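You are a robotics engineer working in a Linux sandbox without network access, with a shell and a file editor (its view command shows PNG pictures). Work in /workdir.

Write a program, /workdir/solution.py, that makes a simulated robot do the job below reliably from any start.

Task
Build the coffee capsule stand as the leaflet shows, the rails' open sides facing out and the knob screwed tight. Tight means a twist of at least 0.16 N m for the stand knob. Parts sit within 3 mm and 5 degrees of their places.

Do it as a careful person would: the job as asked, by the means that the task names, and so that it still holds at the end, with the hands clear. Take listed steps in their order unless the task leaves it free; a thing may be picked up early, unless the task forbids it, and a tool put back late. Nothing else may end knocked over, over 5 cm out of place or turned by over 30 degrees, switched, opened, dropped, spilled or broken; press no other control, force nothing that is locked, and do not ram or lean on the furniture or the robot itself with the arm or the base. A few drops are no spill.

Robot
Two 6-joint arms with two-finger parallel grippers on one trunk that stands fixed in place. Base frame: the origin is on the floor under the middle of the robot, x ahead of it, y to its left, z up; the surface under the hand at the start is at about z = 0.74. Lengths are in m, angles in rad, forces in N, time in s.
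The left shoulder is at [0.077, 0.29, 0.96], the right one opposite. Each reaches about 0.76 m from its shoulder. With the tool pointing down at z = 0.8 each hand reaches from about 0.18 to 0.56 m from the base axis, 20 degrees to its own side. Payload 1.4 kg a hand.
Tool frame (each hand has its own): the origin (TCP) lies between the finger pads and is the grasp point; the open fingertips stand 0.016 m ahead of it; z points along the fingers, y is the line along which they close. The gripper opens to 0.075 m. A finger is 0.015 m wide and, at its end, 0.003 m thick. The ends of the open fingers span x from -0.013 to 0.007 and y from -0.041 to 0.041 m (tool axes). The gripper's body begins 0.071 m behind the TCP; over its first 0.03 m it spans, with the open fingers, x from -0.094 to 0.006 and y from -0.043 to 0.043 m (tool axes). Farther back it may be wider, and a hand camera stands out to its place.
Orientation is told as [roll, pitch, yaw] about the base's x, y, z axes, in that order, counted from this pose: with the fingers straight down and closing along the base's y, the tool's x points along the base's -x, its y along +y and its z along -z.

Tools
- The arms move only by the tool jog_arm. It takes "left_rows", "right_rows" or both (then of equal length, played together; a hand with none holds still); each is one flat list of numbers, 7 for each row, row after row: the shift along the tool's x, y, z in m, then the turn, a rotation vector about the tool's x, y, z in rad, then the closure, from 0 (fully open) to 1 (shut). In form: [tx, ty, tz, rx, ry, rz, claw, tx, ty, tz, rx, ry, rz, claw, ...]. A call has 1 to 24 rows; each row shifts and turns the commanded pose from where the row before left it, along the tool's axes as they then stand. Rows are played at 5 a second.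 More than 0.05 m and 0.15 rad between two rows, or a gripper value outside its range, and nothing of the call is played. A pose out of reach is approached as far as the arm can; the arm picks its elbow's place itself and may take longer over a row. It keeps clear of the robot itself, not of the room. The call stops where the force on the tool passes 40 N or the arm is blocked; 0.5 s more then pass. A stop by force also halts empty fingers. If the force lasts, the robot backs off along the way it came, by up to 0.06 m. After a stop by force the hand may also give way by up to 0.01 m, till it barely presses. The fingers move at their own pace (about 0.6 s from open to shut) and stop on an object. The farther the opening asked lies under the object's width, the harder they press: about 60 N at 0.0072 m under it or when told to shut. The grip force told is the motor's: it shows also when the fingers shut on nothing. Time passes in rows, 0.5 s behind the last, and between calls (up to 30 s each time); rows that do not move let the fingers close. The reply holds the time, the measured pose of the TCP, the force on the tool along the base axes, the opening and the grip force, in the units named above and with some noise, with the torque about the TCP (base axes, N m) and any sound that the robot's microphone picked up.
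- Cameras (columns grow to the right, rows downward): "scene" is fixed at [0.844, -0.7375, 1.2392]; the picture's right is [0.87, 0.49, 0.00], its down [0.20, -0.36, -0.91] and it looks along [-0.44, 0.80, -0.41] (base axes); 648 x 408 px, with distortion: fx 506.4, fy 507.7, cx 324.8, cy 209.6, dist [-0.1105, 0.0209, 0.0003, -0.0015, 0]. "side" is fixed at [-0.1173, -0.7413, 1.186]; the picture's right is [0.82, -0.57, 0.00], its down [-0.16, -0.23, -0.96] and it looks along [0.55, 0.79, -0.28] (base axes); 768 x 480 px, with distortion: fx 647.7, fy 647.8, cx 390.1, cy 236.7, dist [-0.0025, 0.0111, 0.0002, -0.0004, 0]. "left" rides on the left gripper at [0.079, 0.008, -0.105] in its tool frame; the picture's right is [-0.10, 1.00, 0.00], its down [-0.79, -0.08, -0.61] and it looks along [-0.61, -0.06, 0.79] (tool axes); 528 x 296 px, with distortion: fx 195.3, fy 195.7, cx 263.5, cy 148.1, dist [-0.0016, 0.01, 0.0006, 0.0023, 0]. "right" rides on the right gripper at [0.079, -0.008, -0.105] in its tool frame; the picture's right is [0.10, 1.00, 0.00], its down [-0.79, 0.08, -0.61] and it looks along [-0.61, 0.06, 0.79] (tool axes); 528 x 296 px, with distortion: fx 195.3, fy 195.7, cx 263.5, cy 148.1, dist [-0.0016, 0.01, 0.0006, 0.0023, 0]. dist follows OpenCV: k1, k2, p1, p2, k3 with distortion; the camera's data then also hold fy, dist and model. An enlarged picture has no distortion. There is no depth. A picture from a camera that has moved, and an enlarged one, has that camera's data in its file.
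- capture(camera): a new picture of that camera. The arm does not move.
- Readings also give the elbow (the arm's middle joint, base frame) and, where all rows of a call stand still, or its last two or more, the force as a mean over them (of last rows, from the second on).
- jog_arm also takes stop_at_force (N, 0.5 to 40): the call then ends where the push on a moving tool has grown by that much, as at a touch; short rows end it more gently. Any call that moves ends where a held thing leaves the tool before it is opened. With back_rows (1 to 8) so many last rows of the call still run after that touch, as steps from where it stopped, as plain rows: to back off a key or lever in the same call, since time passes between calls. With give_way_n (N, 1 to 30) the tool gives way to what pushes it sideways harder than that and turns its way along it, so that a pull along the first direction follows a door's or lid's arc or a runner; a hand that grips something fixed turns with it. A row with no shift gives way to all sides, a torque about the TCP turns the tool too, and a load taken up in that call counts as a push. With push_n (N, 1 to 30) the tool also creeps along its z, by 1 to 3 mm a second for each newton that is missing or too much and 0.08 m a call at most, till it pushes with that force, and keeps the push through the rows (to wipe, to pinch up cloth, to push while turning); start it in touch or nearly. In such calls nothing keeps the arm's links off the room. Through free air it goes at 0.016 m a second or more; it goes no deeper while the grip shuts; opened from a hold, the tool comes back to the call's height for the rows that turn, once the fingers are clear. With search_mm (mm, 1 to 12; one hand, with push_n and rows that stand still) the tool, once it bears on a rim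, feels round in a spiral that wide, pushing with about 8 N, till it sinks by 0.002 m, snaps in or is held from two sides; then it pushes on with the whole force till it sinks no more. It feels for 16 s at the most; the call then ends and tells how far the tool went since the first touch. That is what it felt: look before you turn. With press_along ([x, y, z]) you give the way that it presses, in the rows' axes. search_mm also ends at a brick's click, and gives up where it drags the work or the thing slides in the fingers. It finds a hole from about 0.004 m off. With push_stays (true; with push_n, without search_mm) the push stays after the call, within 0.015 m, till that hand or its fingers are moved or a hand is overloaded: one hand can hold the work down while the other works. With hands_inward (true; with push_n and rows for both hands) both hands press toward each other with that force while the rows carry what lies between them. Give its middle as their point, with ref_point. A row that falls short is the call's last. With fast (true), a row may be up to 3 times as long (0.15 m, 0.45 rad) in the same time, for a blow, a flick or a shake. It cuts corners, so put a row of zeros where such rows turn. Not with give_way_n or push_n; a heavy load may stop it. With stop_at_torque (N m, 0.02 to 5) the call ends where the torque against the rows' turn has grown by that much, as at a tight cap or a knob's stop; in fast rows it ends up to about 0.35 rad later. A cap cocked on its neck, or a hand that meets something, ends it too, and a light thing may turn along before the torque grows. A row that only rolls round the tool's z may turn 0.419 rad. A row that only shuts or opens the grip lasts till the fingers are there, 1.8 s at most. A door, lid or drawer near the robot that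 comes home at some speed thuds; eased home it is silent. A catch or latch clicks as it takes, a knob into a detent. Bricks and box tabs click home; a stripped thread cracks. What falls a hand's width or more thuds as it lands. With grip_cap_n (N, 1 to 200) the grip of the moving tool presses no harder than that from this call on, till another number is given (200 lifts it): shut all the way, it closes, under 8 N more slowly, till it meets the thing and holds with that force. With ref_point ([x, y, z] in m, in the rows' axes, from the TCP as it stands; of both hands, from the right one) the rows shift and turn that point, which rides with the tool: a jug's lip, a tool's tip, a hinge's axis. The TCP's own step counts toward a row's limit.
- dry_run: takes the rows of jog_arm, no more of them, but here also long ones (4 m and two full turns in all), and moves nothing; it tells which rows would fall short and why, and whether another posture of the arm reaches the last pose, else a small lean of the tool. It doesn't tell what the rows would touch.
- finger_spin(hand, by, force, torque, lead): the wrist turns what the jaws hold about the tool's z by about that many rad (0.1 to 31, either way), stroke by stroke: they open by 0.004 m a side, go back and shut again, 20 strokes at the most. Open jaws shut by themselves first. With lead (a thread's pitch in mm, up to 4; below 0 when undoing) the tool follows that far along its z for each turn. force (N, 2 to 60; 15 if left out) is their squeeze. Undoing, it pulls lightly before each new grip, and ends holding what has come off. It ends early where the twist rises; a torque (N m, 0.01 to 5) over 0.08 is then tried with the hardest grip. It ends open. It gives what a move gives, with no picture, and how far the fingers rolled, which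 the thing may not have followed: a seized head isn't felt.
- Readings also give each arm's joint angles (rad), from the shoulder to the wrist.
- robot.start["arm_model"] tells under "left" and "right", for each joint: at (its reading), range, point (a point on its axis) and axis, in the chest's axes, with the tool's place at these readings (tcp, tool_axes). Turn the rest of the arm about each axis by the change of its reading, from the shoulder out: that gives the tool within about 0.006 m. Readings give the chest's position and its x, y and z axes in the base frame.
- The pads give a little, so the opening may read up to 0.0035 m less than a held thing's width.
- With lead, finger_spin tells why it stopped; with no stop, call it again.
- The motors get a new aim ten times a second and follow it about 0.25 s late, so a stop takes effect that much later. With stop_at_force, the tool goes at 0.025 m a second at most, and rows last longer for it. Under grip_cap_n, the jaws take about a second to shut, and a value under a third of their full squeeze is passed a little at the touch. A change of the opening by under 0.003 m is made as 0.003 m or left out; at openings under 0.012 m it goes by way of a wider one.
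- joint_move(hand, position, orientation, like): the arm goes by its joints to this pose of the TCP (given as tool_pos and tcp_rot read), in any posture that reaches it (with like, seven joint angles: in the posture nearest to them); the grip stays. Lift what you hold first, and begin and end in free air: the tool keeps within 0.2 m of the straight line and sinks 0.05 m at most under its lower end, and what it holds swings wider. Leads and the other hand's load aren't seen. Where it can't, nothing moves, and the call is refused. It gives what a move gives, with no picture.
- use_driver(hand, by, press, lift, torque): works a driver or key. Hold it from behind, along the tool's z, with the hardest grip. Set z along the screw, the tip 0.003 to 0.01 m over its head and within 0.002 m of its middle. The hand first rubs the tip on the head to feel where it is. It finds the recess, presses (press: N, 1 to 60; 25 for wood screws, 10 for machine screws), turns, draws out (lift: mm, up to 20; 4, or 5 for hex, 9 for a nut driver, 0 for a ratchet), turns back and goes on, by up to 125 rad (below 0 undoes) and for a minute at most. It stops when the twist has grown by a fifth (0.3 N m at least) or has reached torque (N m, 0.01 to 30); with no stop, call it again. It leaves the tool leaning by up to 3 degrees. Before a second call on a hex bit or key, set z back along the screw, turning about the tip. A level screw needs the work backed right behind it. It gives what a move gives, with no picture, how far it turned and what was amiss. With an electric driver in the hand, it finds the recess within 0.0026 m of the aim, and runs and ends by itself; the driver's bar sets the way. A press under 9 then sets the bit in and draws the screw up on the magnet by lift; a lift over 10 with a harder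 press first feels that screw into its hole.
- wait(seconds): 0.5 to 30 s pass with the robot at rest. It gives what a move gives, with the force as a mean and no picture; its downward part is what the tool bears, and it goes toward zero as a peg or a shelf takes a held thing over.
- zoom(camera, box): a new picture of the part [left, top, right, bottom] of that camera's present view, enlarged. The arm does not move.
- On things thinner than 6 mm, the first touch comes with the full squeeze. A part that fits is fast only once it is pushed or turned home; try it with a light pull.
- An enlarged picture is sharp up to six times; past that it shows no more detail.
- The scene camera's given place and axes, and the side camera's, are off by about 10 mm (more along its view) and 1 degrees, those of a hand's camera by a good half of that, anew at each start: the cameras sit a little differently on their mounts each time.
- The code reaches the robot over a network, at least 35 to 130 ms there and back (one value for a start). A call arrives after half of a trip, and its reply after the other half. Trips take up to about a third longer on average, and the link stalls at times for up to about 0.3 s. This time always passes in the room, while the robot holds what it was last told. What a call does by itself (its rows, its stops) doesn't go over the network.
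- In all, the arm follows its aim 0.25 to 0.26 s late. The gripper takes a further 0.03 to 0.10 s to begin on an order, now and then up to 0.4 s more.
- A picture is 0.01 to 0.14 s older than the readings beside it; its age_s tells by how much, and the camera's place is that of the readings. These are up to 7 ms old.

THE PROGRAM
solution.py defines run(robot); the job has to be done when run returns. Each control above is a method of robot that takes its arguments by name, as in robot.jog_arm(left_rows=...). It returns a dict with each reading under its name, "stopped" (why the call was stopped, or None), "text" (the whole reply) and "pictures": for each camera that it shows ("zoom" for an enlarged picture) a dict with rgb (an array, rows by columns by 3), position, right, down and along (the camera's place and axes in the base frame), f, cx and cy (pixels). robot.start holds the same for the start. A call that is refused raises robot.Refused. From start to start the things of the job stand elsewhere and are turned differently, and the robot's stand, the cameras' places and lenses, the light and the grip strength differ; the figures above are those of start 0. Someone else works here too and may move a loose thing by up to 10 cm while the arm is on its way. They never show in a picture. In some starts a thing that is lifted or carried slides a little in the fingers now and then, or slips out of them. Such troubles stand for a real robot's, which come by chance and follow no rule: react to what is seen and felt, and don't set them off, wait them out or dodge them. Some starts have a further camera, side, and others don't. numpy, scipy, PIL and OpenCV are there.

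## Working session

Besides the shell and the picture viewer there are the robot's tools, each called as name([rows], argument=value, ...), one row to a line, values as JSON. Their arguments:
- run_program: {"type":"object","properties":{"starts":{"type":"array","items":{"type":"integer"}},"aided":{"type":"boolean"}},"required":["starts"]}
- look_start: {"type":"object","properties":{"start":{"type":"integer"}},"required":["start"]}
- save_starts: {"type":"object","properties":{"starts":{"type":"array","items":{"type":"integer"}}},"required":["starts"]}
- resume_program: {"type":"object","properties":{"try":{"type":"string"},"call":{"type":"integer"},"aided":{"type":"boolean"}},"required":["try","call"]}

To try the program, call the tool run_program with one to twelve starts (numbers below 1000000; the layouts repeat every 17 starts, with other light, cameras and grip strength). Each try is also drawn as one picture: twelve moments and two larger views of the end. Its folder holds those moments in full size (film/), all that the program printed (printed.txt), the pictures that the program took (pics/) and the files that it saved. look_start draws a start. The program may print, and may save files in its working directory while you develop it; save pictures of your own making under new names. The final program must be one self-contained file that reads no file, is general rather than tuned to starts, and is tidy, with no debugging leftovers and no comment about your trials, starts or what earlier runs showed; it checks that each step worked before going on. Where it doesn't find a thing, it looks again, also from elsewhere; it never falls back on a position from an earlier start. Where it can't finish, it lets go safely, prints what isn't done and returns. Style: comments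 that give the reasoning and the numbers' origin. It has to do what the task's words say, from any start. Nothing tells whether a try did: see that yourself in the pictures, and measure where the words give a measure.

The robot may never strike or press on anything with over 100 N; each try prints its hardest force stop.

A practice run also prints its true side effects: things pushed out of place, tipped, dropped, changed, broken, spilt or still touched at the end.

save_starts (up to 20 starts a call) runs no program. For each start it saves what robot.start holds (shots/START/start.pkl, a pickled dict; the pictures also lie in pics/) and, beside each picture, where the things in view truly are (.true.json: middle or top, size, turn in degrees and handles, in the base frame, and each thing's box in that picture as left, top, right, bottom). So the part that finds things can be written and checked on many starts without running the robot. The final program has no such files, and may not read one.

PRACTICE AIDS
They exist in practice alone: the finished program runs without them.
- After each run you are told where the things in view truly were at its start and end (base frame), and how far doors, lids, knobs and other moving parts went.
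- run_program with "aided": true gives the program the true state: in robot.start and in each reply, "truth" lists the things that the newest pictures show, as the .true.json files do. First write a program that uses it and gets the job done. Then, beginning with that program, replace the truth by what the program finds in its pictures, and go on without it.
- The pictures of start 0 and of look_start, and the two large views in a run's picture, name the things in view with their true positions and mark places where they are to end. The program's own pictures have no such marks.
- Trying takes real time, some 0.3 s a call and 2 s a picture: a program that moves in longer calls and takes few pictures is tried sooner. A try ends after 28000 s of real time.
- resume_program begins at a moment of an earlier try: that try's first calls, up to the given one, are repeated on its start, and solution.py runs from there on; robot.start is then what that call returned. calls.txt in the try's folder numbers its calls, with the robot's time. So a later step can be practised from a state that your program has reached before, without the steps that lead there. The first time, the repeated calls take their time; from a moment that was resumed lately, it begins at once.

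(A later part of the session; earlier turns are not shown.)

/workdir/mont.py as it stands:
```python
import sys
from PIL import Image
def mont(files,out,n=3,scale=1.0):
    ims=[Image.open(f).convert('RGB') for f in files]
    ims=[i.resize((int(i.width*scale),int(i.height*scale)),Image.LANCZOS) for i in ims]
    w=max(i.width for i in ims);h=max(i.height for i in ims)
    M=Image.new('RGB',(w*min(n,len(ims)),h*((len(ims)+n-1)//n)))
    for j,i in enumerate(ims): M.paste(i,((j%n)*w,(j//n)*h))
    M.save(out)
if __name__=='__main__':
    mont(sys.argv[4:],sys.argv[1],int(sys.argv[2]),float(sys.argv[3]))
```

run_program(starts=[4,15], aided=true)

```text
start 4: the program ran to its end; ended at 1 s after 9 calls; force stops 0; side effects: none; picture: runs/003_start4/film.png
truly, at the start (base frame, m): thrust bearing middle [0.323, 0.048, 0.756], turned 29.0 degrees; black stand disc middle [0.335, 0.201, 0.764], turned 138.0 degrees; capsule rail middle [0.478, -0.27, 0.821], turned -90.0 degrees; capsule rail middle [0.478, -0.37, 0.821], turned -90.0 degrees; capsule rail middle [0.378, -0.27, 0.821], turned -90.0 degrees; capsule rail middle [0.378, -0.37, 0.821], turned -90.0 degrees; cream stand disc middle [0.511, 0.121, 0.764], turned 81.0 degrees; stand knob middle [0.345, -0.044, 0.763], turned 159.0 degrees; letter box door of flat 8 middle [0.292, -0.696, 1.007], turned to 0.0 degrees (shut 0.0, open 88.0); letter flap of flat 8 middle [0.292, -0.696, 1.04], turned to -0.0 degrees (shut 0.0, open 80.0); letter box lock of flat 8 middle [0.192, -0.71, 0.99], turned to 0.0 degrees (shut 0.0, open 90.0); letter box door of flat 6 middle [0.292, -0.696, 1.132], turned to 0.0 degrees (shut 0.0, open 88.0); capsule stand foot middle [0.46, -0.1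, 0.845], turned -90.0 degrees; green work board middle [0.43, -0.1, 0.752], turned -90.0 degrees; letter box door of flat 7 middle [0.562, -0.696, 1.007], turned to 0.0 degrees (shut 0.0, open 88.0); letter flap of flat 7 middle [0.562, -0.696, 1.04], turned to -0.0 degrees (shut 0.0, open 80.0)
truly, at the end (base frame, m): thrust bearing middle [0.323, 0.048, 0.756], turned 29.0 degrees; black stand disc middle [0.335, 0.201, 0.764], turned 138.0 degrees; capsule rail middle [0.478, -0.27, 0.821], turned -90.0 degrees; capsule rail middle [0.478, -0.37, 0.821], turned -90.0 degrees; capsule rail middle [0.378, -0.27, 0.821], turned -90.0 degrees; capsule rail middle [0.378, -0.37, 0.821], turned -90.0 degrees; cream stand disc middle [0.511, 0.121, 0.764], turned 81.0 degrees; stand knob middle [0.345, -0.044, 0.763], turned 159.0 degrees; letter box door of flat 8 middle [0.292, -0.696, 1.007], turned to 0.0 degrees (shut 0.0, open 88.0); letter flap of flat 8 middle [0.292, -0.696, 1.04], turned to -0.0 degrees (shut 0.0, open 80.0); letter box lock of flat 8 middle [0.192, -0.71, 0.99], turned to 0.0 degrees (shut 0.0, open 90.0); letter box door of flat 6 middle [0.292, -0.696, 1.132], turned to 0.0 degrees (shut 0.0, open 88.0); capsule stand foot middle [0.46, -0.1, 0.845], turned -90.0 degrees; green work board middle [0.43, -0.1, 0.752], turned -90.0 degrees; letter box door of flat 7 middle [0.562, -0.696, 1.007], turned to 0.0 degrees (shut 0.0, open 88.0); letter flap of flat 7 middle [0.562, -0.696, 1.04], turned to -0.0 degrees (shut 0.0, open 80.0)
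truly, parts that move: letter box door of flat 8 turns from 0 (shut) to 88 (open) degrees: 0 at the start, 0 to 0 on the way, 0 at the end; letter flap of flat 8 turns from 0 (shut) to 80 (open) degrees: -0 at the start, -0 to -0 on the way, -0 at the end; letter box lock of flat 8 turns from 0 (shut) to 90 (open) degrees: 0 at the start, 0 to 0 on the way, 0 at the end; letter box door of flat 6 turns from 0 (shut) to 88 (open) degrees: 0 at the start, 0 to 0 on the way, 0 at the end; letter box door of flat 7 turns from 0 (shut) to 88 (open) degrees: 0 at the start, 0 to 0 on the way, 0 at the end; letter flap of flat 7 turns from 0 (shut) to 80 (open) degrees: -0 at the start, -0 to -0 on the way, -0 at the end

start 15: the program ran to its end; ended at 1 s after 9 calls; force stops 0; side effects: none; picture: runs/003_start15/film.png
truly, at the start (base frame, m): thrust bearing middle [0.377, 0.15, 0.756], turned 86.0 degrees; black stand disc middle [0.346, 0.319, 0.764], turned -76.0 degrees; capsule rail middle [0.478, -0.17, 0.821], turned -90.0 degrees; capsule rail middle [0.478, -0.27, 0.821], turned -90.0 degrees; capsule rail middle [0.378, -0.17, 0.821], turned -90.0 degrees; capsule rail middle [0.378, -0.27, 0.821], turned -90.0 degrees; cream stand disc middle [0.578, 0.16, 0.764], turned -105.0 degrees; stand knob middle [0.356, 0.035, 0.763], turned 113.0 degrees; capsule stand foot middle [0.46, 0.0, 0.845], turned -90.0 degrees; green work board middle [0.43, 0.0, 0.752], turned -90.0 degrees; letter box door of flat 8 middle [0.292, -0.596, 1.007], turned to 0.0 degrees (shut 0.0, open 88.0); letter flap of flat 8 middle [0.292, -0.596, 1.04], turned to -0.0 degrees (shut 0.0, open 80.0); letter box door of flat 6 middle [0.292, -0.596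, 1.132], turned to 0.0 degrees (shut 0.0, open 88.0)
truly, at the end (base frame, m): thrust bearing middle [0.377, 0.15, 0.756], turned 86.0 degrees; black stand disc middle [0.346, 0.319, 0.764], turned -76.0 degrees; capsule rail middle [0.478, -0.17, 0.821], turned -90.0 degrees; capsule rail middle [0.478, -0.27, 0.821], turned -90.0 degrees; capsule rail middle [0.378, -0.17, 0.821], turned -90.0 degrees; capsule rail middle [0.378, -0.27, 0.821], turned -90.0 degrees; cream stand disc middle [0.578, 0.16, 0.764], turned -105.0 degrees; stand knob middle [0.356, 0.035, 0.763], turned 113.0 degrees; capsule stand foot middle [0.46, 0.0, 0.845], turned -90.0 degrees; green work board middle [0.43, 0.0, 0.752], turned -90.0 degrees; letter box door of flat 8 middle [0.292, -0.596, 1.007], turned to 0.0 degrees (shut 0.0, open 88.0); letter flap of flat 8 middle [0.292, -0.596, 1.04], turned to -0.0 degrees (shut 0.0, open 80.0); letter box door of flat 6 middle [0.292, -0.596, 1.132], turned to 0.0 degrees (shut 0.0, open 88.0)
truly, parts that move: letter box door of flat 8 turns from 0 (shut) to 88 (open) degrees: 0 at the start, 0 to 0 on the way, 0 at the end; letter flap of flat 8 turns from 0 (shut) to 80 (open) degrees: -0 at the start, -0 to -0 on the way, -0 at the end; letter box door of flat 6 turns from 0 (shut) to 88 (open) degrees: 0 at the start, 0 to 0 on the way, 0 at the end
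-0.9262844237523495 is not a number from 0 to 408
```

```bash
cd /workdir; python3 mont.py v/a.png 3 1 runs/003_start4/pics/*zoom*.png; python3 mont.py v/b.png 3 1 runs/003_start15/pics/*zoom*.png
```

```text
(no output)
```

View /workdir/v/a.png

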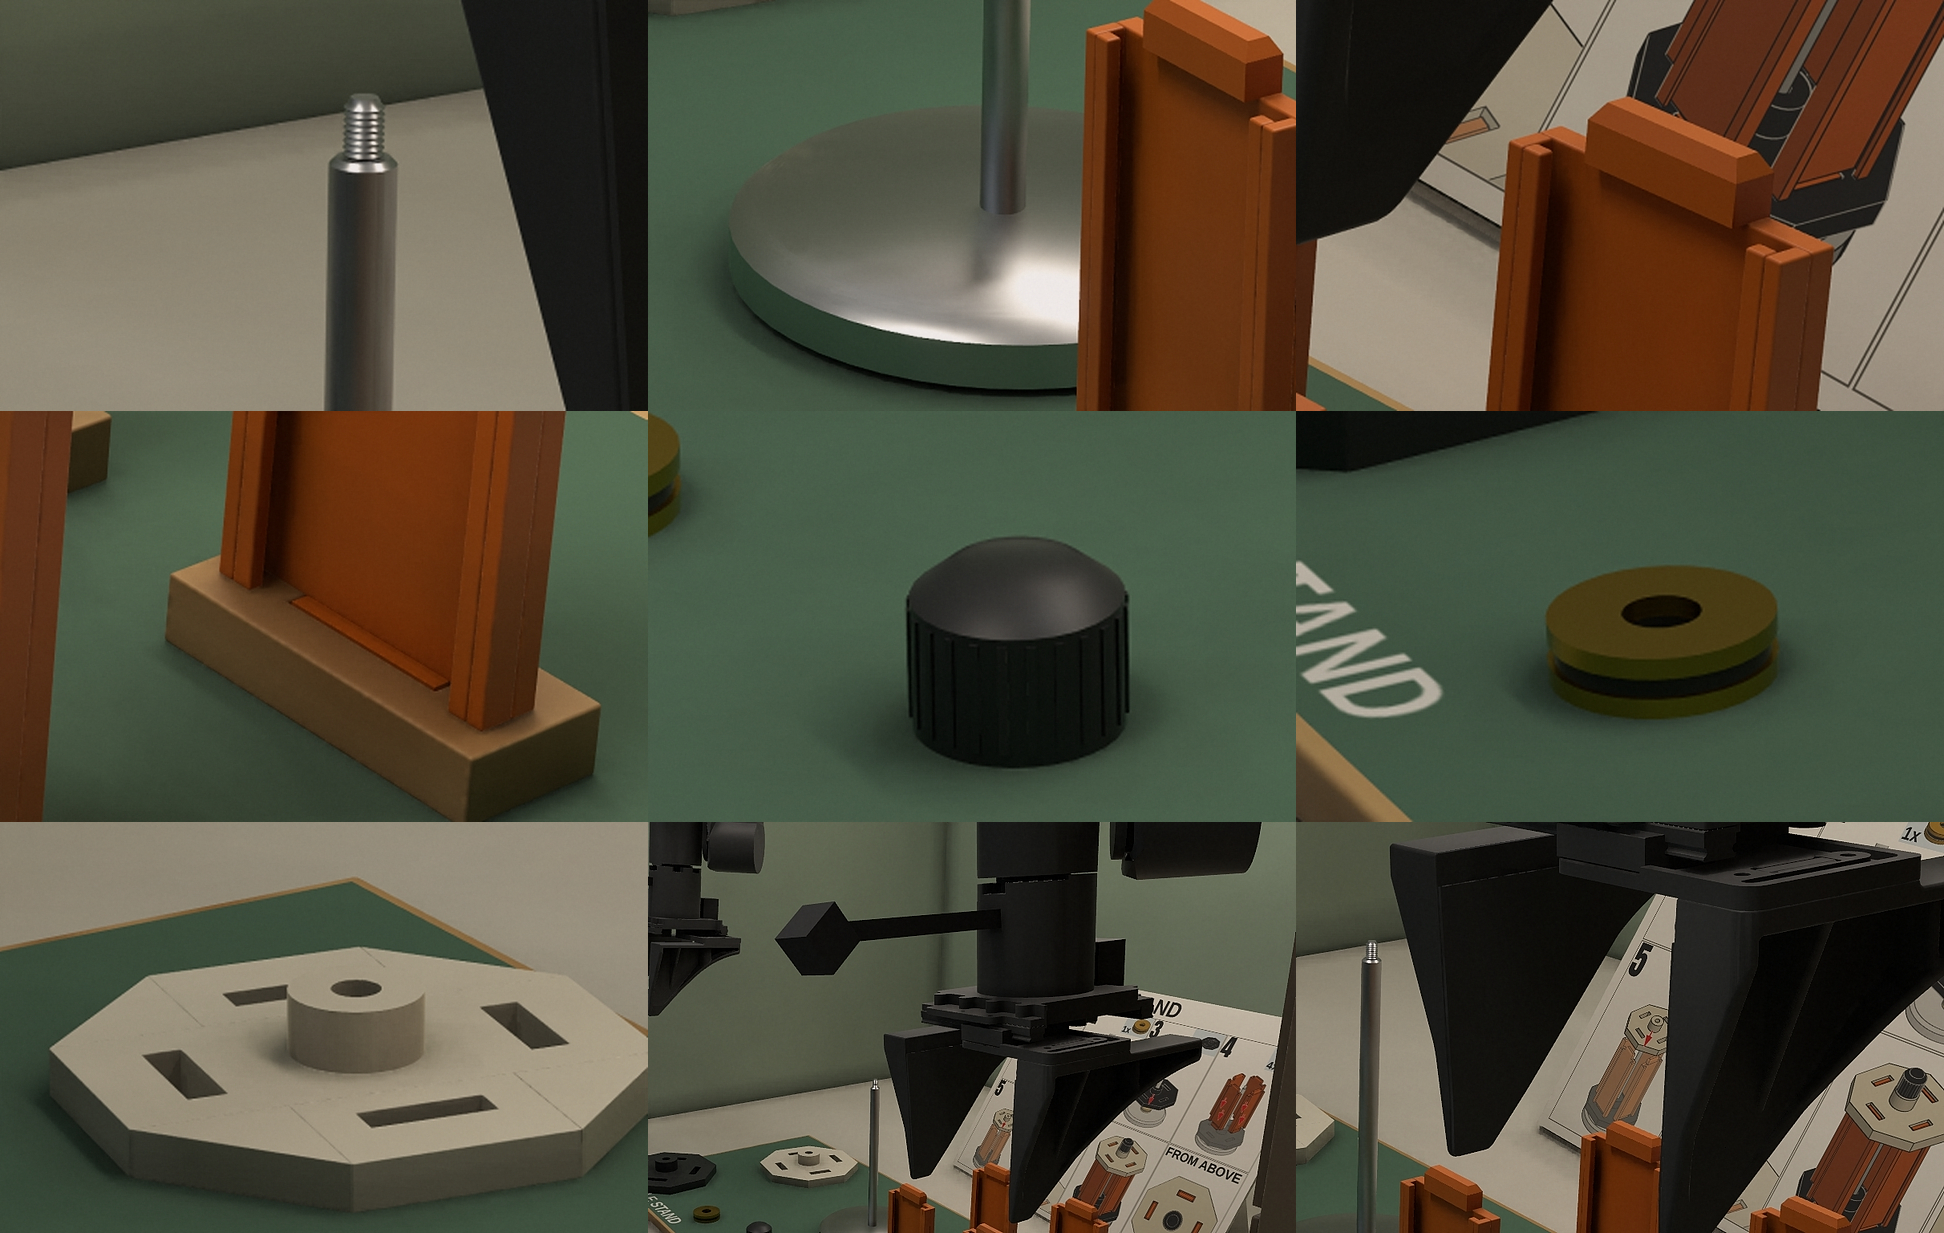

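View /workdir/v/b.png

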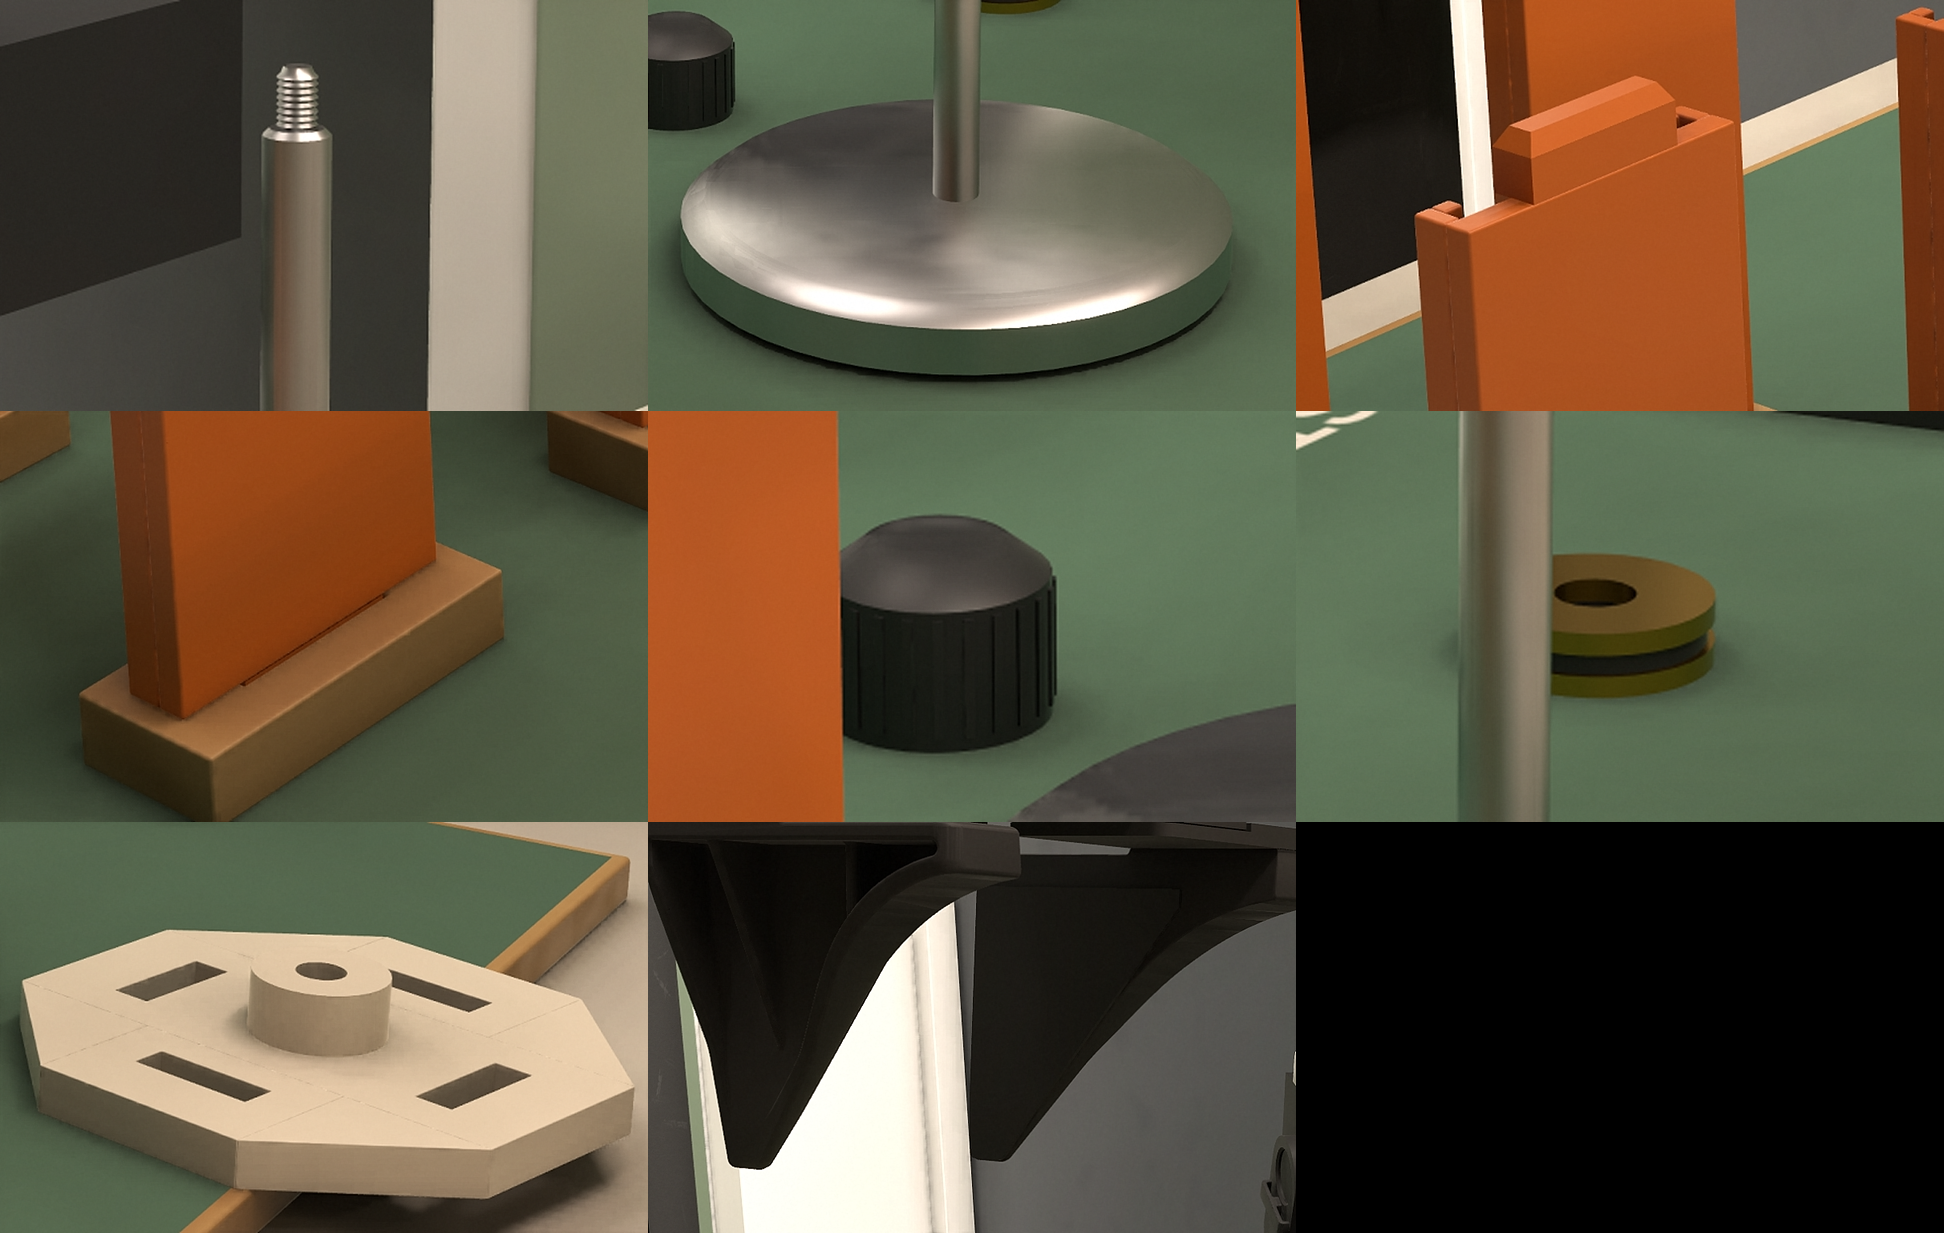

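```bash
cd /workdir; python3 -c "
import pickle,numpy as np
from scipy.spatial.transform import Rotation as Ro
np.set_printoptions(precision=4,suppress=True,linewidth=200)
for i in range(17):
    d=pickle.load(open(f'shots/{i}/start.pkl','rb'))
    for h in ['left','right'][:1+(i<2)]:
        p=d['pictures'][h]; R=Ro.from_euler('xyz',d[h+'_tcp_rot']).as_matrix()@np.diag([-1,1,-1])
        print(i,h,p['f'],p['fy'],p['cx'],p['cy'],p['dist'],p['rgb'].shape,R.T@(p['position']-d[h+'_tool_pos']),(R.T@p['along']).round(3),(R.T@p['right']).round(3))
"
cat > solution.py <<'E'
import numpy as np
from scipy.spatial.transform import Rotation as Ro
def run(robot):
    def show(tag,r,h='left'):
        print(tag,r['time_s'],r[h+'_tool_pos'],r[h+'_tcp_rot'],r[h+'_ft_force'],r[h+'_torque'],r[h+'_joint angles'],r['stopped'])
    show('start',robot.start)
    def j(tag,rows,**k):
        r=robot.jog_arm(left_rows=[float(v) for row in rows for v in list(row)+[0]],**k); show(tag,r); return r
    Z=[0]*6
    j('fwd 80',[[-.02,0,0,0,0,0]]*4)
    j('still',[Z]*3); j('still',[Z]*3)
    j('down 80',[[0,0,.02,0,0,0]]*4); j('still',[Z]*3)
    for k in range(8): j('up 1',[[0,0,-.001,0,0,0]])
    for k in range(8): j('y 1',[[0,.001,0,0,0,0]])
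    for k in range(8): j('y -1',[[0,-.001,0,0,0,0]])
    for k in range(8): j('x -1',[[.001,0,0,0,0,0]])
    j('up 50',[[0,0,-.025,0,0,0]]*2); j('still',[Z]*3)
    print(robot.dry_run(left_rows=[-.3,0,0,0,0,0,0])['text'])
    print(robot.dry_run(left_rows=[0,0,0,0,0,0,0])['text'])
E
```

```text
0 left 195.3 195.7 263.5 148.1 [-0.0016  0.01    0.0006  0.0023  0.    ] (296, 528, 3) [ 0.0785  0.0072 -0.1053] [-0.609 -0.059  0.791] [-0.098  0.995 -0.001]
0 right 195.3 195.7 263.5 148.1 [-0.0016  0.01    0.0006  0.0023  0.    ] (296, 528, 3) [ 0.0787 -0.0088 -0.1051] [-0.608  0.061  0.792] [ 0.099  0.995 -0.001]
1 left 195.3 195.7 263.5 148.1 [-0.0016  0.01    0.0006  0.0023  0.    ] (296, 528, 3) [ 0.0784  0.0074 -0.1053] [-0.61  -0.062  0.79 ] [-0.099  0.995  0.001]
1 right 195.3 195.7 263.5 148.1 [-0.0016  0.01    0.0006  0.0023  0.    ] (296, 528, 3) [ 0.079  -0.0089 -0.1052] [-0.611  0.059  0.79 ] [0.097 0.995 0.001]
2 left 195.3 195.7 263.5 148.1 [-0.0016  0.01    0.0006  0.0023  0.    ] (296, 528, 3) [ 0.0784  0.0074 -0.1052] [-0.61  -0.059  0.79 ] [-0.097  0.995 -0.   ]
3 left 195.3 195.7 263.5 148.1 [-0.0016  0.01    0.0006  0.0023  0.    ] (296, 528, 3) [ 0.0784  0.0073 -0.105 ] [-0.608 -0.059  0.792] [-0.097  0.995 -0.001]
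4 left 195.3 195.7 263.5 148.1 [-0.0016  0.01    0.0006  0.0023  0.    ] (296, 528, 3) [ 0.0788  0.007  -0.1051] [-0.609 -0.059  0.791] [-0.097  0.995 -0.001]
5 left 195.3 195.7 263.5 148.1 [-0.0016  0.01    0.0006  0.0023  0.    ] (296, 528, 3) [ 0.0783  0.0073 -0.105 ] [-0.609 -0.061  0.791] [-0.097  0.995  0.001]
6 left 195.3 195.7 263.5 148.1 [-0.0016  0.01    0.0006  0.0023  0.    ] (296, 528, 3) [ 0.0787  0.0073 -0.1049] [-0.61  -0.062  0.79 ] [-0.1    0.995  0.001]
7 left 195.3 195.7 263.5 148.1 [-0.0016  0.01    0.0006  0.0023  0.    ] (296, 528, 3) [ 0.0784  0.0073 -0.105 ] [-0.61  -0.058  0.791] [-0.095  0.995 -0.001]
8 left 195.3 195.7 263.5 148.1 [-0.0016  0.01    0.0006  0.0023  0.    ] (296, 528, 3) [ 0.0784  0.0073 -0.1051] [-0.609 -0.06   0.791] [-0.097  0.995  0.001]
9 left 195.3 195.7 263.5 148.1 [-0.0016  0.01    0.0006  0.0023  0.    ] (296, 528, 3) [ 0.0787  0.0075 -0.1051] [-0.611 -0.06   0.789] [-0.098  0.995  0.001]
10 left 195.3 195.7 263.5 148.1 [-0.0016  0.01    0.0006  0.0023  0.    ] (296, 528, 3) [ 0.0788  0.0073 -0.1049] [-0.611 -0.06   0.789] [-0.097  0.995  0.   ]
11 left 195.3 195.7 263.5 148.1 [-0.0016  0.01    0.0006  0.0023  0.    ] (296, 528, 3) [ 0.0785  0.0071 -0.1051] [-0.609 -0.059  0.791] [-0.096  0.995 -0.   ]
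12 left 195.3 195.7 263.5 148.1 [-0.0016  0.01    0.0006  0.0023  0.    ] (296, 528, 3) [ 0.0782  0.0069 -0.1053] [-0.608 -0.058  0.792] [-0.097  0.995 -0.001]
13 left 195.3 195.7 263.5 148.1 [-0.0016  0.01    0.0006  0.0023  0.    ] (296, 528, 3) [ 0.0785  0.0072 -0.1052] [-0.609 -0.059  0.791] [-0.097  0.995 -0.   ]
14 left 195.3 195.7 263.5 148.1 [-0.0016  0.01    0.0006  0.0023  0.    ] (296, 528, 3) [ 0.0786  0.0073 -0.1049] [-0.609 -0.063  0.791] [-0.097  0.995  0.004]
15 left 195.3 195.7 263.5 148.1 [-0.0016  0.01    0.0006  0.0023  0.    ] (296, 528, 3) [ 0.0786  0.007  -0.1052] [-0.609 -0.06   0.791] [-0.098  0.995  0.001]
16 left 195.3 195.7 263.5 148.1 [-0.0016  0.01    0.0006  0.0023  0.    ] (296, 528, 3) [ 0.0787  0.007  -0.1051] [-0.61  -0.059  0.79 ] [-0.096  0.995  0.   ]
```

run_program(starts=[1], aided=true)

```text
start 1: the program ran to its end; ended at 34 s after 41 calls; force stops 0; side effects: none; picture: runs/004_start1/film.png
truly, at the start (base frame, m): thrust bearing middle [0.355, 0.085, 0.756], turned 68.0 degrees; black stand disc middle [0.241, 0.007, 0.764], turned -177.0 degrees; capsule rail middle [0.428, -0.22, 0.821], turned -90.0 degrees; capsule rail middle [0.428, -0.32, 0.821], turned -90.0 degrees; capsule rail middle [0.328, -0.22, 0.821], turned -90.0 degrees; capsule rail middle [0.328, -0.32, 0.821], turned -90.0 degrees; cream stand disc middle [0.519, 0.2, 0.764], turned 68.0 degrees; stand knob middle [0.277, -0.123, 0.763], turned -122.0 degrees; capsule stand foot middle [0.41, -0.05, 0.845], turned -90.0 degrees; green work board middle [0.38, -0.05, 0.752], turned -90.0 degrees
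truly, at the end (base frame, m): thrust bearing middle [0.355, 0.085, 0.756], turned 68.0 degrees; black stand disc middle [0.241, 0.007, 0.764], turned -177.0 degrees; capsule rail middle [0.428, -0.22, 0.821], turned -90.0 degrees; capsule rail middle [0.428, -0.32, 0.821], turned -90.0 degrees; capsule rail middle [0.328, -0.22, 0.821], turned -90.0 degrees; capsule rail middle [0.328, -0.32, 0.821], turned -90.0 degrees; cream stand disc middle [0.519, 0.2, 0.764], turned 68.0 degrees; stand knob middle [0.277, -0.123, 0.763], turned -122.0 degrees; capsule stand foot middle [0.41, -0.05, 0.845], turned -90.0 degrees; green work board middle [0.38, -0.05, 0.752], turned -90.0 degrees; capsule stand leaflet middle [0.76, 0.054, 0.873], turned -84.0 degrees
, 0.0] [-0.01, 0.03, 0.02] [0.428, 0.564, 0.0, 1.405, 1.171, 1.564, 0.424] None
y -1 22.3 [0.3884, 0.1282, 0.9037] [-0.005, 0.002, -0.003] [-1.1, -0.3, -0.4] [0.0, -0.05, -0.05] [0.429, 0.564, 0.0, 1.405, 1.173, 1.564, 0.426] None
y -1 23.1 [0.389, 0.1277, 0.9044] [-0.007, 0.0, -0.003] [-1.6, 1.2, -0.6] [0.03, 0.01, -0.05] [0.431, 0.564, 0.0, 1.4, 1.175, 1.564, 0.428] None
y -1 23.9 [0.3888, 0.1264, 0.9046] [-0.007, -0.002, -0.003] [-0.8, -0.1, -0.2] [-0.04, 0.0, -0.02] [0.433, 0.562, 0.0, 1.4, 1.173, 1.564, 0.429] None
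y -1 24.7 [0.3895, 0.1258, 0.9055] [-0.009, -0.004, -0.003] [-8.3, 4.5, -2.3] [-0.03, -0.07, -0.09] [0.435, 0.564, 0.0, 1.395, 1.176, 1.564, 0.431] None
y -1 25.5 [0.3902, 0.1244, 0.9064] [-0.011, -0.009, -0.003] [-2.5, 1.7, -0.1] [-0.01, -0.05, -0.02] [0.436, 0.564, 0.0, 1.391, 1.175, 1.564, 0.433] None
x -1 26.3 [0.3902, 0.1242, 0.9064] [-0.011, -0.009, -0.003] [0.5, -0.5, 0.4] [0.01, -0.02, -0.05] [0.438, 0.564, 0.0, 1.393, 1.173, 1.564, 0.433] None
x -1 27.1 [0.3878, 0.1242, 0.9047] [-0.009, -0.002, -0.003] [1.9, -0.4, 0.4] [0.01, -0.01, 0.0] [0.44, 0.564, 0.0, 1.4, 1.173, 1.564, 0.436] None
x -1 27.8 [0.3868, 0.1243, 0.9042] [-0.007, 0.002, -0.004] [2.1, -0.7, 0.1] [0.0, 0.0, -0.02] [0.44, 0.562, 0.0, 1.403, 1.173, 1.564, 0.436] None
x -1 28.6 [0.3868, 0.1243, 0.9041] [-0.007, 0.002, -0.004] [2.7, -0.8, 0.5] [0.03, -0.01, -0.04] [0.44, 0.562, 0.0, 1.403, 1.175, 1.564, 0.436] None
x -1 29.4 [0.385, 0.1248, 0.904] [-0.005, 0.003, -0.004] [1.1, -1.7, 0.6] [-0.01, 0.01, 0.0] [0.442, 0.559, 0.0, 1.41, 1.173, 1.564, 0.438] None
x -1 30.2 [0.3835, 0.1241, 0.9042] [-0.005, 0.005, -0.004] [3.9, -1.4, 0.0] [-0.01, 0.05, -0.05] [0.443, 0.555, 0.0, 1.415, 1.175, 1.564, 0.44] None
x -1 31.0 [0.3824, 0.1244, 0.9041] [-0.003, 0.005, -0.004] [3.7, -0.6, -0.1] [0.03, 0.02, -0.06] [0.445, 0.552, 0.0, 1.422, 1.171, 1.564, 0.442] None
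x -1 31.8 [0.3823, 0.1244, 0.9041] [-0.004, 0.007, -0.003] [1.9, -0.7, 1.1] [0.04, 0.03, 0.0] [0.445, 0.552, 0.0, 1.422, 1.171, 1.564, 0.442] None
up 50 32.8 [0.3813, 0.1261, 0.952] [-0.005, 0.005, -0.002] [0.6, -0.2, -2.5] [-0.03, -0.11, 0.04] [0.442, 0.529, 0.0, 1.265, 1.349, 1.564, 0.44] None
still 34.0 [0.3817, 0.1252, 0.9517] [-0.005, 0.004, -0.003] [0.9, -0.1, -1.2] [0.0, -0.04, 0.0] [0.443, 0.529, 0.0, 1.265, 1.347, 1.564, 0.44] None
left hand would fall short: row 1 (row 1: joint 4 at its end (1 is at the shoulder); short by 0.241 m and 0.0 rad; no clear posture reaches the last pose from here)
every row is in reach
```

```bash
cd /workdir; cat runs/004*/printed.txt
```

```text
start 0.0 [0.3092, 0.1243, 0.9774] [-0.009, -0.002, -0.001] [-0.4, 0.3, -0.1] [-0.02, -0.02, -0.05] [0.536, 0.262, 0.0, 1.539, 1.335, 1.564, 0.534] None
fwd 80 1.4 [0.3899, 0.1236, 0.9782] [-0.01, -0.007, -0.002] [-10.4, 4.1, -4.5] [-0.04, -0.13, 0.02] [0.438, 0.564, 0.0, 1.105, 1.461, 1.564, 0.438] None
still 2.6 [0.3904, 0.1231, 0.9785] [-0.012, -0.01, 0.0] [-3.3, 1.0, -0.7] [-0.02, -0.04, 0.04] [0.438, 0.564, 0.0, 1.105, 1.459, 1.564, 0.438] None
still 3.8 [0.3904, 0.1231, 0.9785] [-0.012, -0.01, 0.0] [-3.7, 0.3, -1.0] [-0.02, -0.08, 0.03] [0.438, 0.564, 0.0, 1.105, 1.459, 1.564, 0.438] None
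down 80 5.2 [0.3898, 0.1235, 0.9013] [-0.01, -0.009, 0.0] [0.0, -0.2, 2.9] [0.02, 0.08, 0.04] [0.438, 0.565, 0.0, 1.408, 1.155, 1.564, 0.438] None
still 6.4 [0.3895, 0.1234, 0.9016] [-0.01, -0.009, -0.002] [-1.4, -0.5, 1.0] [0.02, 0.0, 0.01] [0.44, 0.565, 0.0, 1.408, 1.155, 1.564, 0.438] None
up 1 7.2 [0.3891, 0.1233, 0.901] [-0.01, -0.007, -0.002] [-1.3, 0.2, 0.0] [-0.01, 0.02, 0.01] [0.44, 0.567, 0.0, 1.408, 1.157, 1.564, 0.438] None
up 1 8.0 [0.3891, 0.1235, 0.9012] [-0.01, -0.005, -0.002] [-0.3, 0.3, 0.5] [-0.01, 0.0, 0.01] [0.44, 0.565, 0.0, 1.408, 1.157, 1.564, 0.438] None
up 1 8.8 [0.389, 0.1233, 0.9011] [-0.01, -0.005, -0.002] [-2.5, 0.2, -0.4] [-0.01, -0.02, 0.0] [0.44, 0.567, 0.0, 1.408, 1.157, 1.564, 0.438] None
up 1 9.6 [0.3887, 0.122, 0.9022] [-0.009, -0.005, -0.003] [-8.5, 4.2, -0.9] [-0.04, -0.15, -0.06] [0.443, 0.567, 0.0, 1.401, 1.164, 1.564, 0.44] None
up 1 10.4 [0.3898, 0.123, 0.9026] [-0.011, -0.007, -0.002] [-1.7, 0.3, 0.0] [-0.02, -0.05, 0.03] [0.44, 0.567, 0.0, 1.401, 1.162, 1.564, 0.438] None
up 1 11.2 [0.3894, 0.1234, 0.9029] [-0.009, -0.005, -0.002] [-1.6, 0.3, -0.5] [-0.01, -0.07, -0.01] [0.44, 0.567, 0.0, 1.4, 1.166, 1.564, 0.438] None
up 1 11.9 [0.3898, 0.123, 0.9049] [-0.01, -0.007, -0.002] [-0.8, 0.2, -0.1] [-0.03, -0.01, 0.01] [0.44, 0.567, 0.0, 1.393, 1.171, 1.564, 0.438] None
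up 1 12.7 [0.3895, 0.1233, 0.9049] [-0.009, -0.005, -0.002] [-2.2, 1.4, -1.0] [-0.02, -0.02, 0.0] [0.44, 0.567, 0.0, 1.393, 1.173, 1.564, 0.438] None
y 1 13.5 [0.3896, 0.1233, 0.905] [-0.011, -0.005, -0.002] [-0.3, -0.5, -0.1] [0.02, -0.06, 0.03] [0.44, 0.567, 0.0, 1.393, 1.173, 1.564, 0.438] None
y 1 14.3 [0.3902, 0.1241, 0.9048] [-0.011, -0.005, -0.002] [0.7, -0.8, -0.7] [-0.02, -0.01, 0.02] [0.436, 0.567, 0.0, 1.393, 1.173, 1.564, 0.436] None
y 1 15.1 [0.3904, 0.1251, 0.9048] [-0.009, -0.005, 0.0] [0.4, -0.3, -0.4] [0.02, -0.04, 0.03] [0.435, 0.567, 0.0, 1.393, 1.173, 1.564, 0.435] None
y 1 15.9 [0.3904, 0.1249, 0.9049] [-0.011, -0.005, 0.0] [2.2, -0.2, 1.0] [0.02, -0.02, 0.0] [0.435, 0.567, 0.0, 1.395, 1.173, 1.564, 0.435] None
y 1 16.8 [0.3896, 0.1273, 0.904] [-0.007, 0.0, 0.0] [-7.2, 1.6, -1.3] [0.0, -0.08, 0.07] [0.431, 0.567, 0.0, 1.398, 1.175, 1.564, 0.431] None
y 1 17.6 [0.3901, 0.1275, 0.9041] [-0.007, -0.002, 0.0] [1.3, -0.7, -0.2] [0.02, -0.02, 0.03] [0.429, 0.565, 0.0, 1.398, 1.173, 1.564, 0.429] None
y 1 18.4 [0.3899, 0.1293, 0.904] [-0.007, -0.002, 0.0] [3.9, -1.1, -0.2] [0.02, -0.02, 0.04] [0.426, 0.564, 0.0, 1.401, 1.173, 1.564, 0.424] None
y 1 19.2 [0.3892, 0.1302, 0.9039] [-0.007, 0.001, 0.0] [2.7, -0.3, 1.0] [-0.03, -0.02, 0.05] [0.424, 0.562, 0.0, 1.407, 1.173, 1.564, 0.424] None
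y -1 19.9 [0.3891, 0.1293, 0.9035] [-0.007, 0.002, -0.003] [2.3, -0.9, 0.8] [0.02, 0.03, -0.01] [0.428, 0.562, 0.0, 1.407, 1.171, 1.564, 0.424] None
y -1 20.7 [0.3888, 0.1292, 0.9035] [-0.005, 0.004, -0.004] [-2.0, 0.4, -0.6] [0.01, 0.0, 0.0] [0.428, 0.564, 0.0, 1.405, 1.175, 1.564, 0.424] None
y -1 21.5 [0.3893, 0.1292, 0.9034] [-0.007, 0.002, -0.003] [-1.2, -0.2, 0.0] [-0.01, 0.03, 0.02] [0.428, 0.564, 0.0, 1.405, 1.171, 1.564, 0.424] None
y -1 22.3 [0.3884, 0.1282, 0.9037] [-0.005, 0.002, -0.003] [-1.1, -0.3, -0.4] [0.0, -0.05, -0.05] [0.429, 0.564, 0.0, 1.405, 1.173, 1.564, 0.426] None
y -1 23.1 [0.389, 0.1277, 0.9044] [-0.007, 0.0, -0.003] [-1.6, 1.2, -0.6] [0.03, 0.01, -0.05] [0.431, 0.564, 0.0, 1.4, 1.175, 1.564, 0.428] None
y -1 23.9 [0.3888, 0.1264, 0.9046] [-0.007, -0.002, -0.003] [-0.8, -0.1, -0.2] [-0.04, 0.0, -0.02] [0.433, 0.562, 0.0, 1.4, 1.173, 1.564, 0.429] None
y -1 24.7 [0.3895, 0.1258, 0.9055] [-0.009, -0.004, -0.003] [-8.3, 4.5, -2.3] [-0.03, -0.07, -0.09] [0.435, 0.564, 0.0, 1.395, 1.176, 1.564, 0.431] None
y -1 25.5 [0.3902, 0.1244, 0.9064] [-0.011, -0.009, -0.003] [-2.5, 1.7, -0.1] [-0.01, -0.05, -0.02] [0.436, 0.564, 0.0, 1.391, 1.175, 1.564, 0.433] None
x -1 26.3 [0.3902, 0.1242, 0.9064] [-0.011, -0.009, -0.003] [0.5, -0.5, 0.4] [0.01, -0.02, -0.05] [0.438, 0.564, 0.0, 1.393, 1.173, 1.564, 0.433] None
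x -1 27.1 [0.3878, 0.1242, 0.9047] [-0.009, -0.002, -0.003] [1.9, -0.4, 0.4] [0.01, -0.01, 0.0] [0.44, 0.564, 0.0, 1.4, 1.173, 1.564, 0.436] None
x -1 27.8 [0.3868, 0.1243, 0.9042] [-0.007, 0.002, -0.004] [2.1, -0.7, 0.1] [0.0, 0.0, -0.02] [0.44, 0.562, 0.0, 1.403, 1.173, 1.564, 0.436] None
x -1 28.6 [0.3868, 0.1243, 0.9041] [-0.007, 0.002, -0.004] [2.7, -0.8, 0.5] [0.03, -0.01, -0.04] [0.44, 0.562, 0.0, 1.403, 1.175, 1.564, 0.436] None
x -1 29.4 [0.385, 0.1248, 0.904] [-0.005, 0.003, -0.004] [1.1, -1.7, 0.6] [-0.01, 0.01, 0.0] [0.442, 0.559, 0.0, 1.41, 1.173, 1.564, 0.438] None
x -1 30.2 [0.3835, 0.1241, 0.9042] [-0.005, 0.005, -0.004] [3.9, -1.4, 0.0] [-0.01, 0.05, -0.05] [0.443, 0.555, 0.0, 1.415, 1.175, 1.564, 0.44] None
x -1 31.0 [0.3824, 0.1244, 0.9041] [-0.003, 0.005, -0.004] [3.7, -0.6, -0.1] [0.03, 0.02, -0.06] [0.445, 0.552, 0.0, 1.422, 1.171, 1.564, 0.442] None
x -1 31.8 [0.3823, 0.1244, 0.9041] [-0.004, 0.007, -0.003] [1.9, -0.7, 1.1] [0.04, 0.03, 0.0] [0.445, 0.552, 0.0, 1.422, 1.171, 1.564, 0.442] None
up 50 32.8 [0.3813, 0.1261, 0.952] [-0.005, 0.005, -0.002] [0.6, -0.2, -2.5] [-0.03, -0.11, 0.04] [0.442, 0.529, 0.0, 1.265, 1.349, 1.564, 0.44] None
still 34.0 [0.3817, 0.1252, 0.9517] [-0.005, 0.004, -0.003] [0.9, -0.1, -1.2] [0.0, -0.04, 0.0] [0.443, 0.529, 0.0, 1.265, 1.347, 1.564, 0.44] None
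left hand would fall short: row 1 (row 1: joint 4 at its end (1 is at the shoulder); short by 0.241 m and 0.0 rad; no clear posture reaches the last pose from here)
every row is in reach
```

```bash
mkdir -p /workdir/dev; cd /workdir/dev; cat > k0.py <<'E'
import numpy as np, cv2, pickle
from scipy.spatial.transform import Rotation
def rot(v): return cv2.Rodrigues(np.asarray(v,float))[0]
def rotvec(R): return Rotation.from_matrix(R).as_rotvec()
def frame(p=(0,0,0),R=np.eye(3)):
    T=np.eye(4);T[:3,:3]=R;T[:3,3]=p;return T
def inv(T): return frame(-T[:3,:3].T@T[:3,3],T[:3,:3].T)
DOWN=np.diag([-1.,1,-1])
def attitude(head,lean): return rot([0,0,head])@rot([0,-lean,0])@DOWN
def read(r,h): return frame(r[h+'_tool_pos'],Rotation.from_euler('xyz',r[h+'_tcp_rot']).as_matrix()@DOWN)
class Bot:
    def __init__(s,robot): s.r=robot; s.last=robot.start; s.claw={'left':0.,'right':0.}; s.log=[]
    def go(s,h,T,**k):
        A=read(s.last,h); w=rotvec(A[:3,:3].T@T[:3,:3]); d=T[:3,3]-A[:3,3]
        n=int(max(np.linalg.norm(d)/.03,np.linalg.norm(w)/.12))+1
        P=[frame(A[:3,3]+d*i/n,A[:3,:3]@rot(w*i/n)) for i in range(n+1)]
        rows=[]
        for a,b in zip(P,P[1:]):
            D=inv(a)@b; rows.append([*D[:3,3],*rotvec(D[:3,:3]),s.claw[h]])
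        rows+=[[0]*6+[s.claw[h]]]*2
        for i in range(0,len(rows),24):
            s.last=s.r.jog_arm(**{h+'_rows':[float(v) for r in rows[i:i+24] for v in r]},**k)
            if s.last['stopped']: print('STOP',s.last['stopped']); break
        E=inv(read(s.last,h))@T
        if np.linalg.norm(E[:3,3])>.012: print('short',h,T[:3,3],E[:3,3],s.last['text'][:300])
    def grip(s,h,c):
        s.claw[h]=c; s.last=s.r.jog_arm(**{h+'_rows':([0.]*6+[c])*3})
    def pic(s,h,box=None,tag=''):
        p=s.r.capture(camera=h)['pictures'][h] if box is None else s.r.zoom(camera=h,box=box)['pictures']['zoom']
        s.log.append(dict(h=h,p=p,tag=tag,r={k:v for k,v in s.last.items() if k not in('pictures','text')}))
E
cat k0.py > ../solution.py; cat >> ../solution.py <<'E'
def run(robot):
    B=Bot(robot); D=np.radians; rng=np.random.default_rng(1)
    park=lambda sg: frame([.27,sg*.40,1.0],attitude(0,0))
    for h,sg in(('left',1),('right',-1)):
        T=read(B.last,h); T[2,3]=1.01; B.go(h,T); B.go(h,park(sg))
    for h,sg in(('left',1),('right',-1)):
        for x,y,z,hd,ln in [(.33,.25,1.02,0,0),(.33,.12,1.02,0,0),(.33,.0,1.0,0,-5),(.30,.05,1.0,-40,0),(.40,.2,1.0,-80,0),(.42,.25,.99,-90,20),(.38,.15,.99,-45,20),(.40,.06,.99,-35,30),(.42,.05,.99,0,25),(.38,.1,.99,20,10),(.30,.2,.99,-30,15),(.30,.2,.93,-30,15),(.30,.2,.99,-30,15),(.25,.1,1.05,0,10)]:
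            B.go(h,frame([x,sg*y,z],attitude(D(sg*hd),D(ln)))); B.pic(h,tag='cal')
        B.go(h,frame([.30,sg*.1,1.0],attitude(0,0)))
        for c in (0,.3,.6,1):
            B.grip(h,c); B.pic(h,tag='fing'); B.pic(h,[180,100,350,195],tag='fingz')
        B.grip(h,0); B.go(h,park(sg))
    # side view of the right gripper
    B.go('right',frame([.33,-.02,.98],attitude(0,0)))
    B.go('left',frame([.33,.13,1.02],attitude(D(-90),D(50))))
    B.pic('left',tag='side'); B.pic('left',[200,70,330,190],tag='side')
    pickle.dump(dict(log=B.log,start=robot.start),open('log.pkl','wb'))
E
```

```text
(no output)
```

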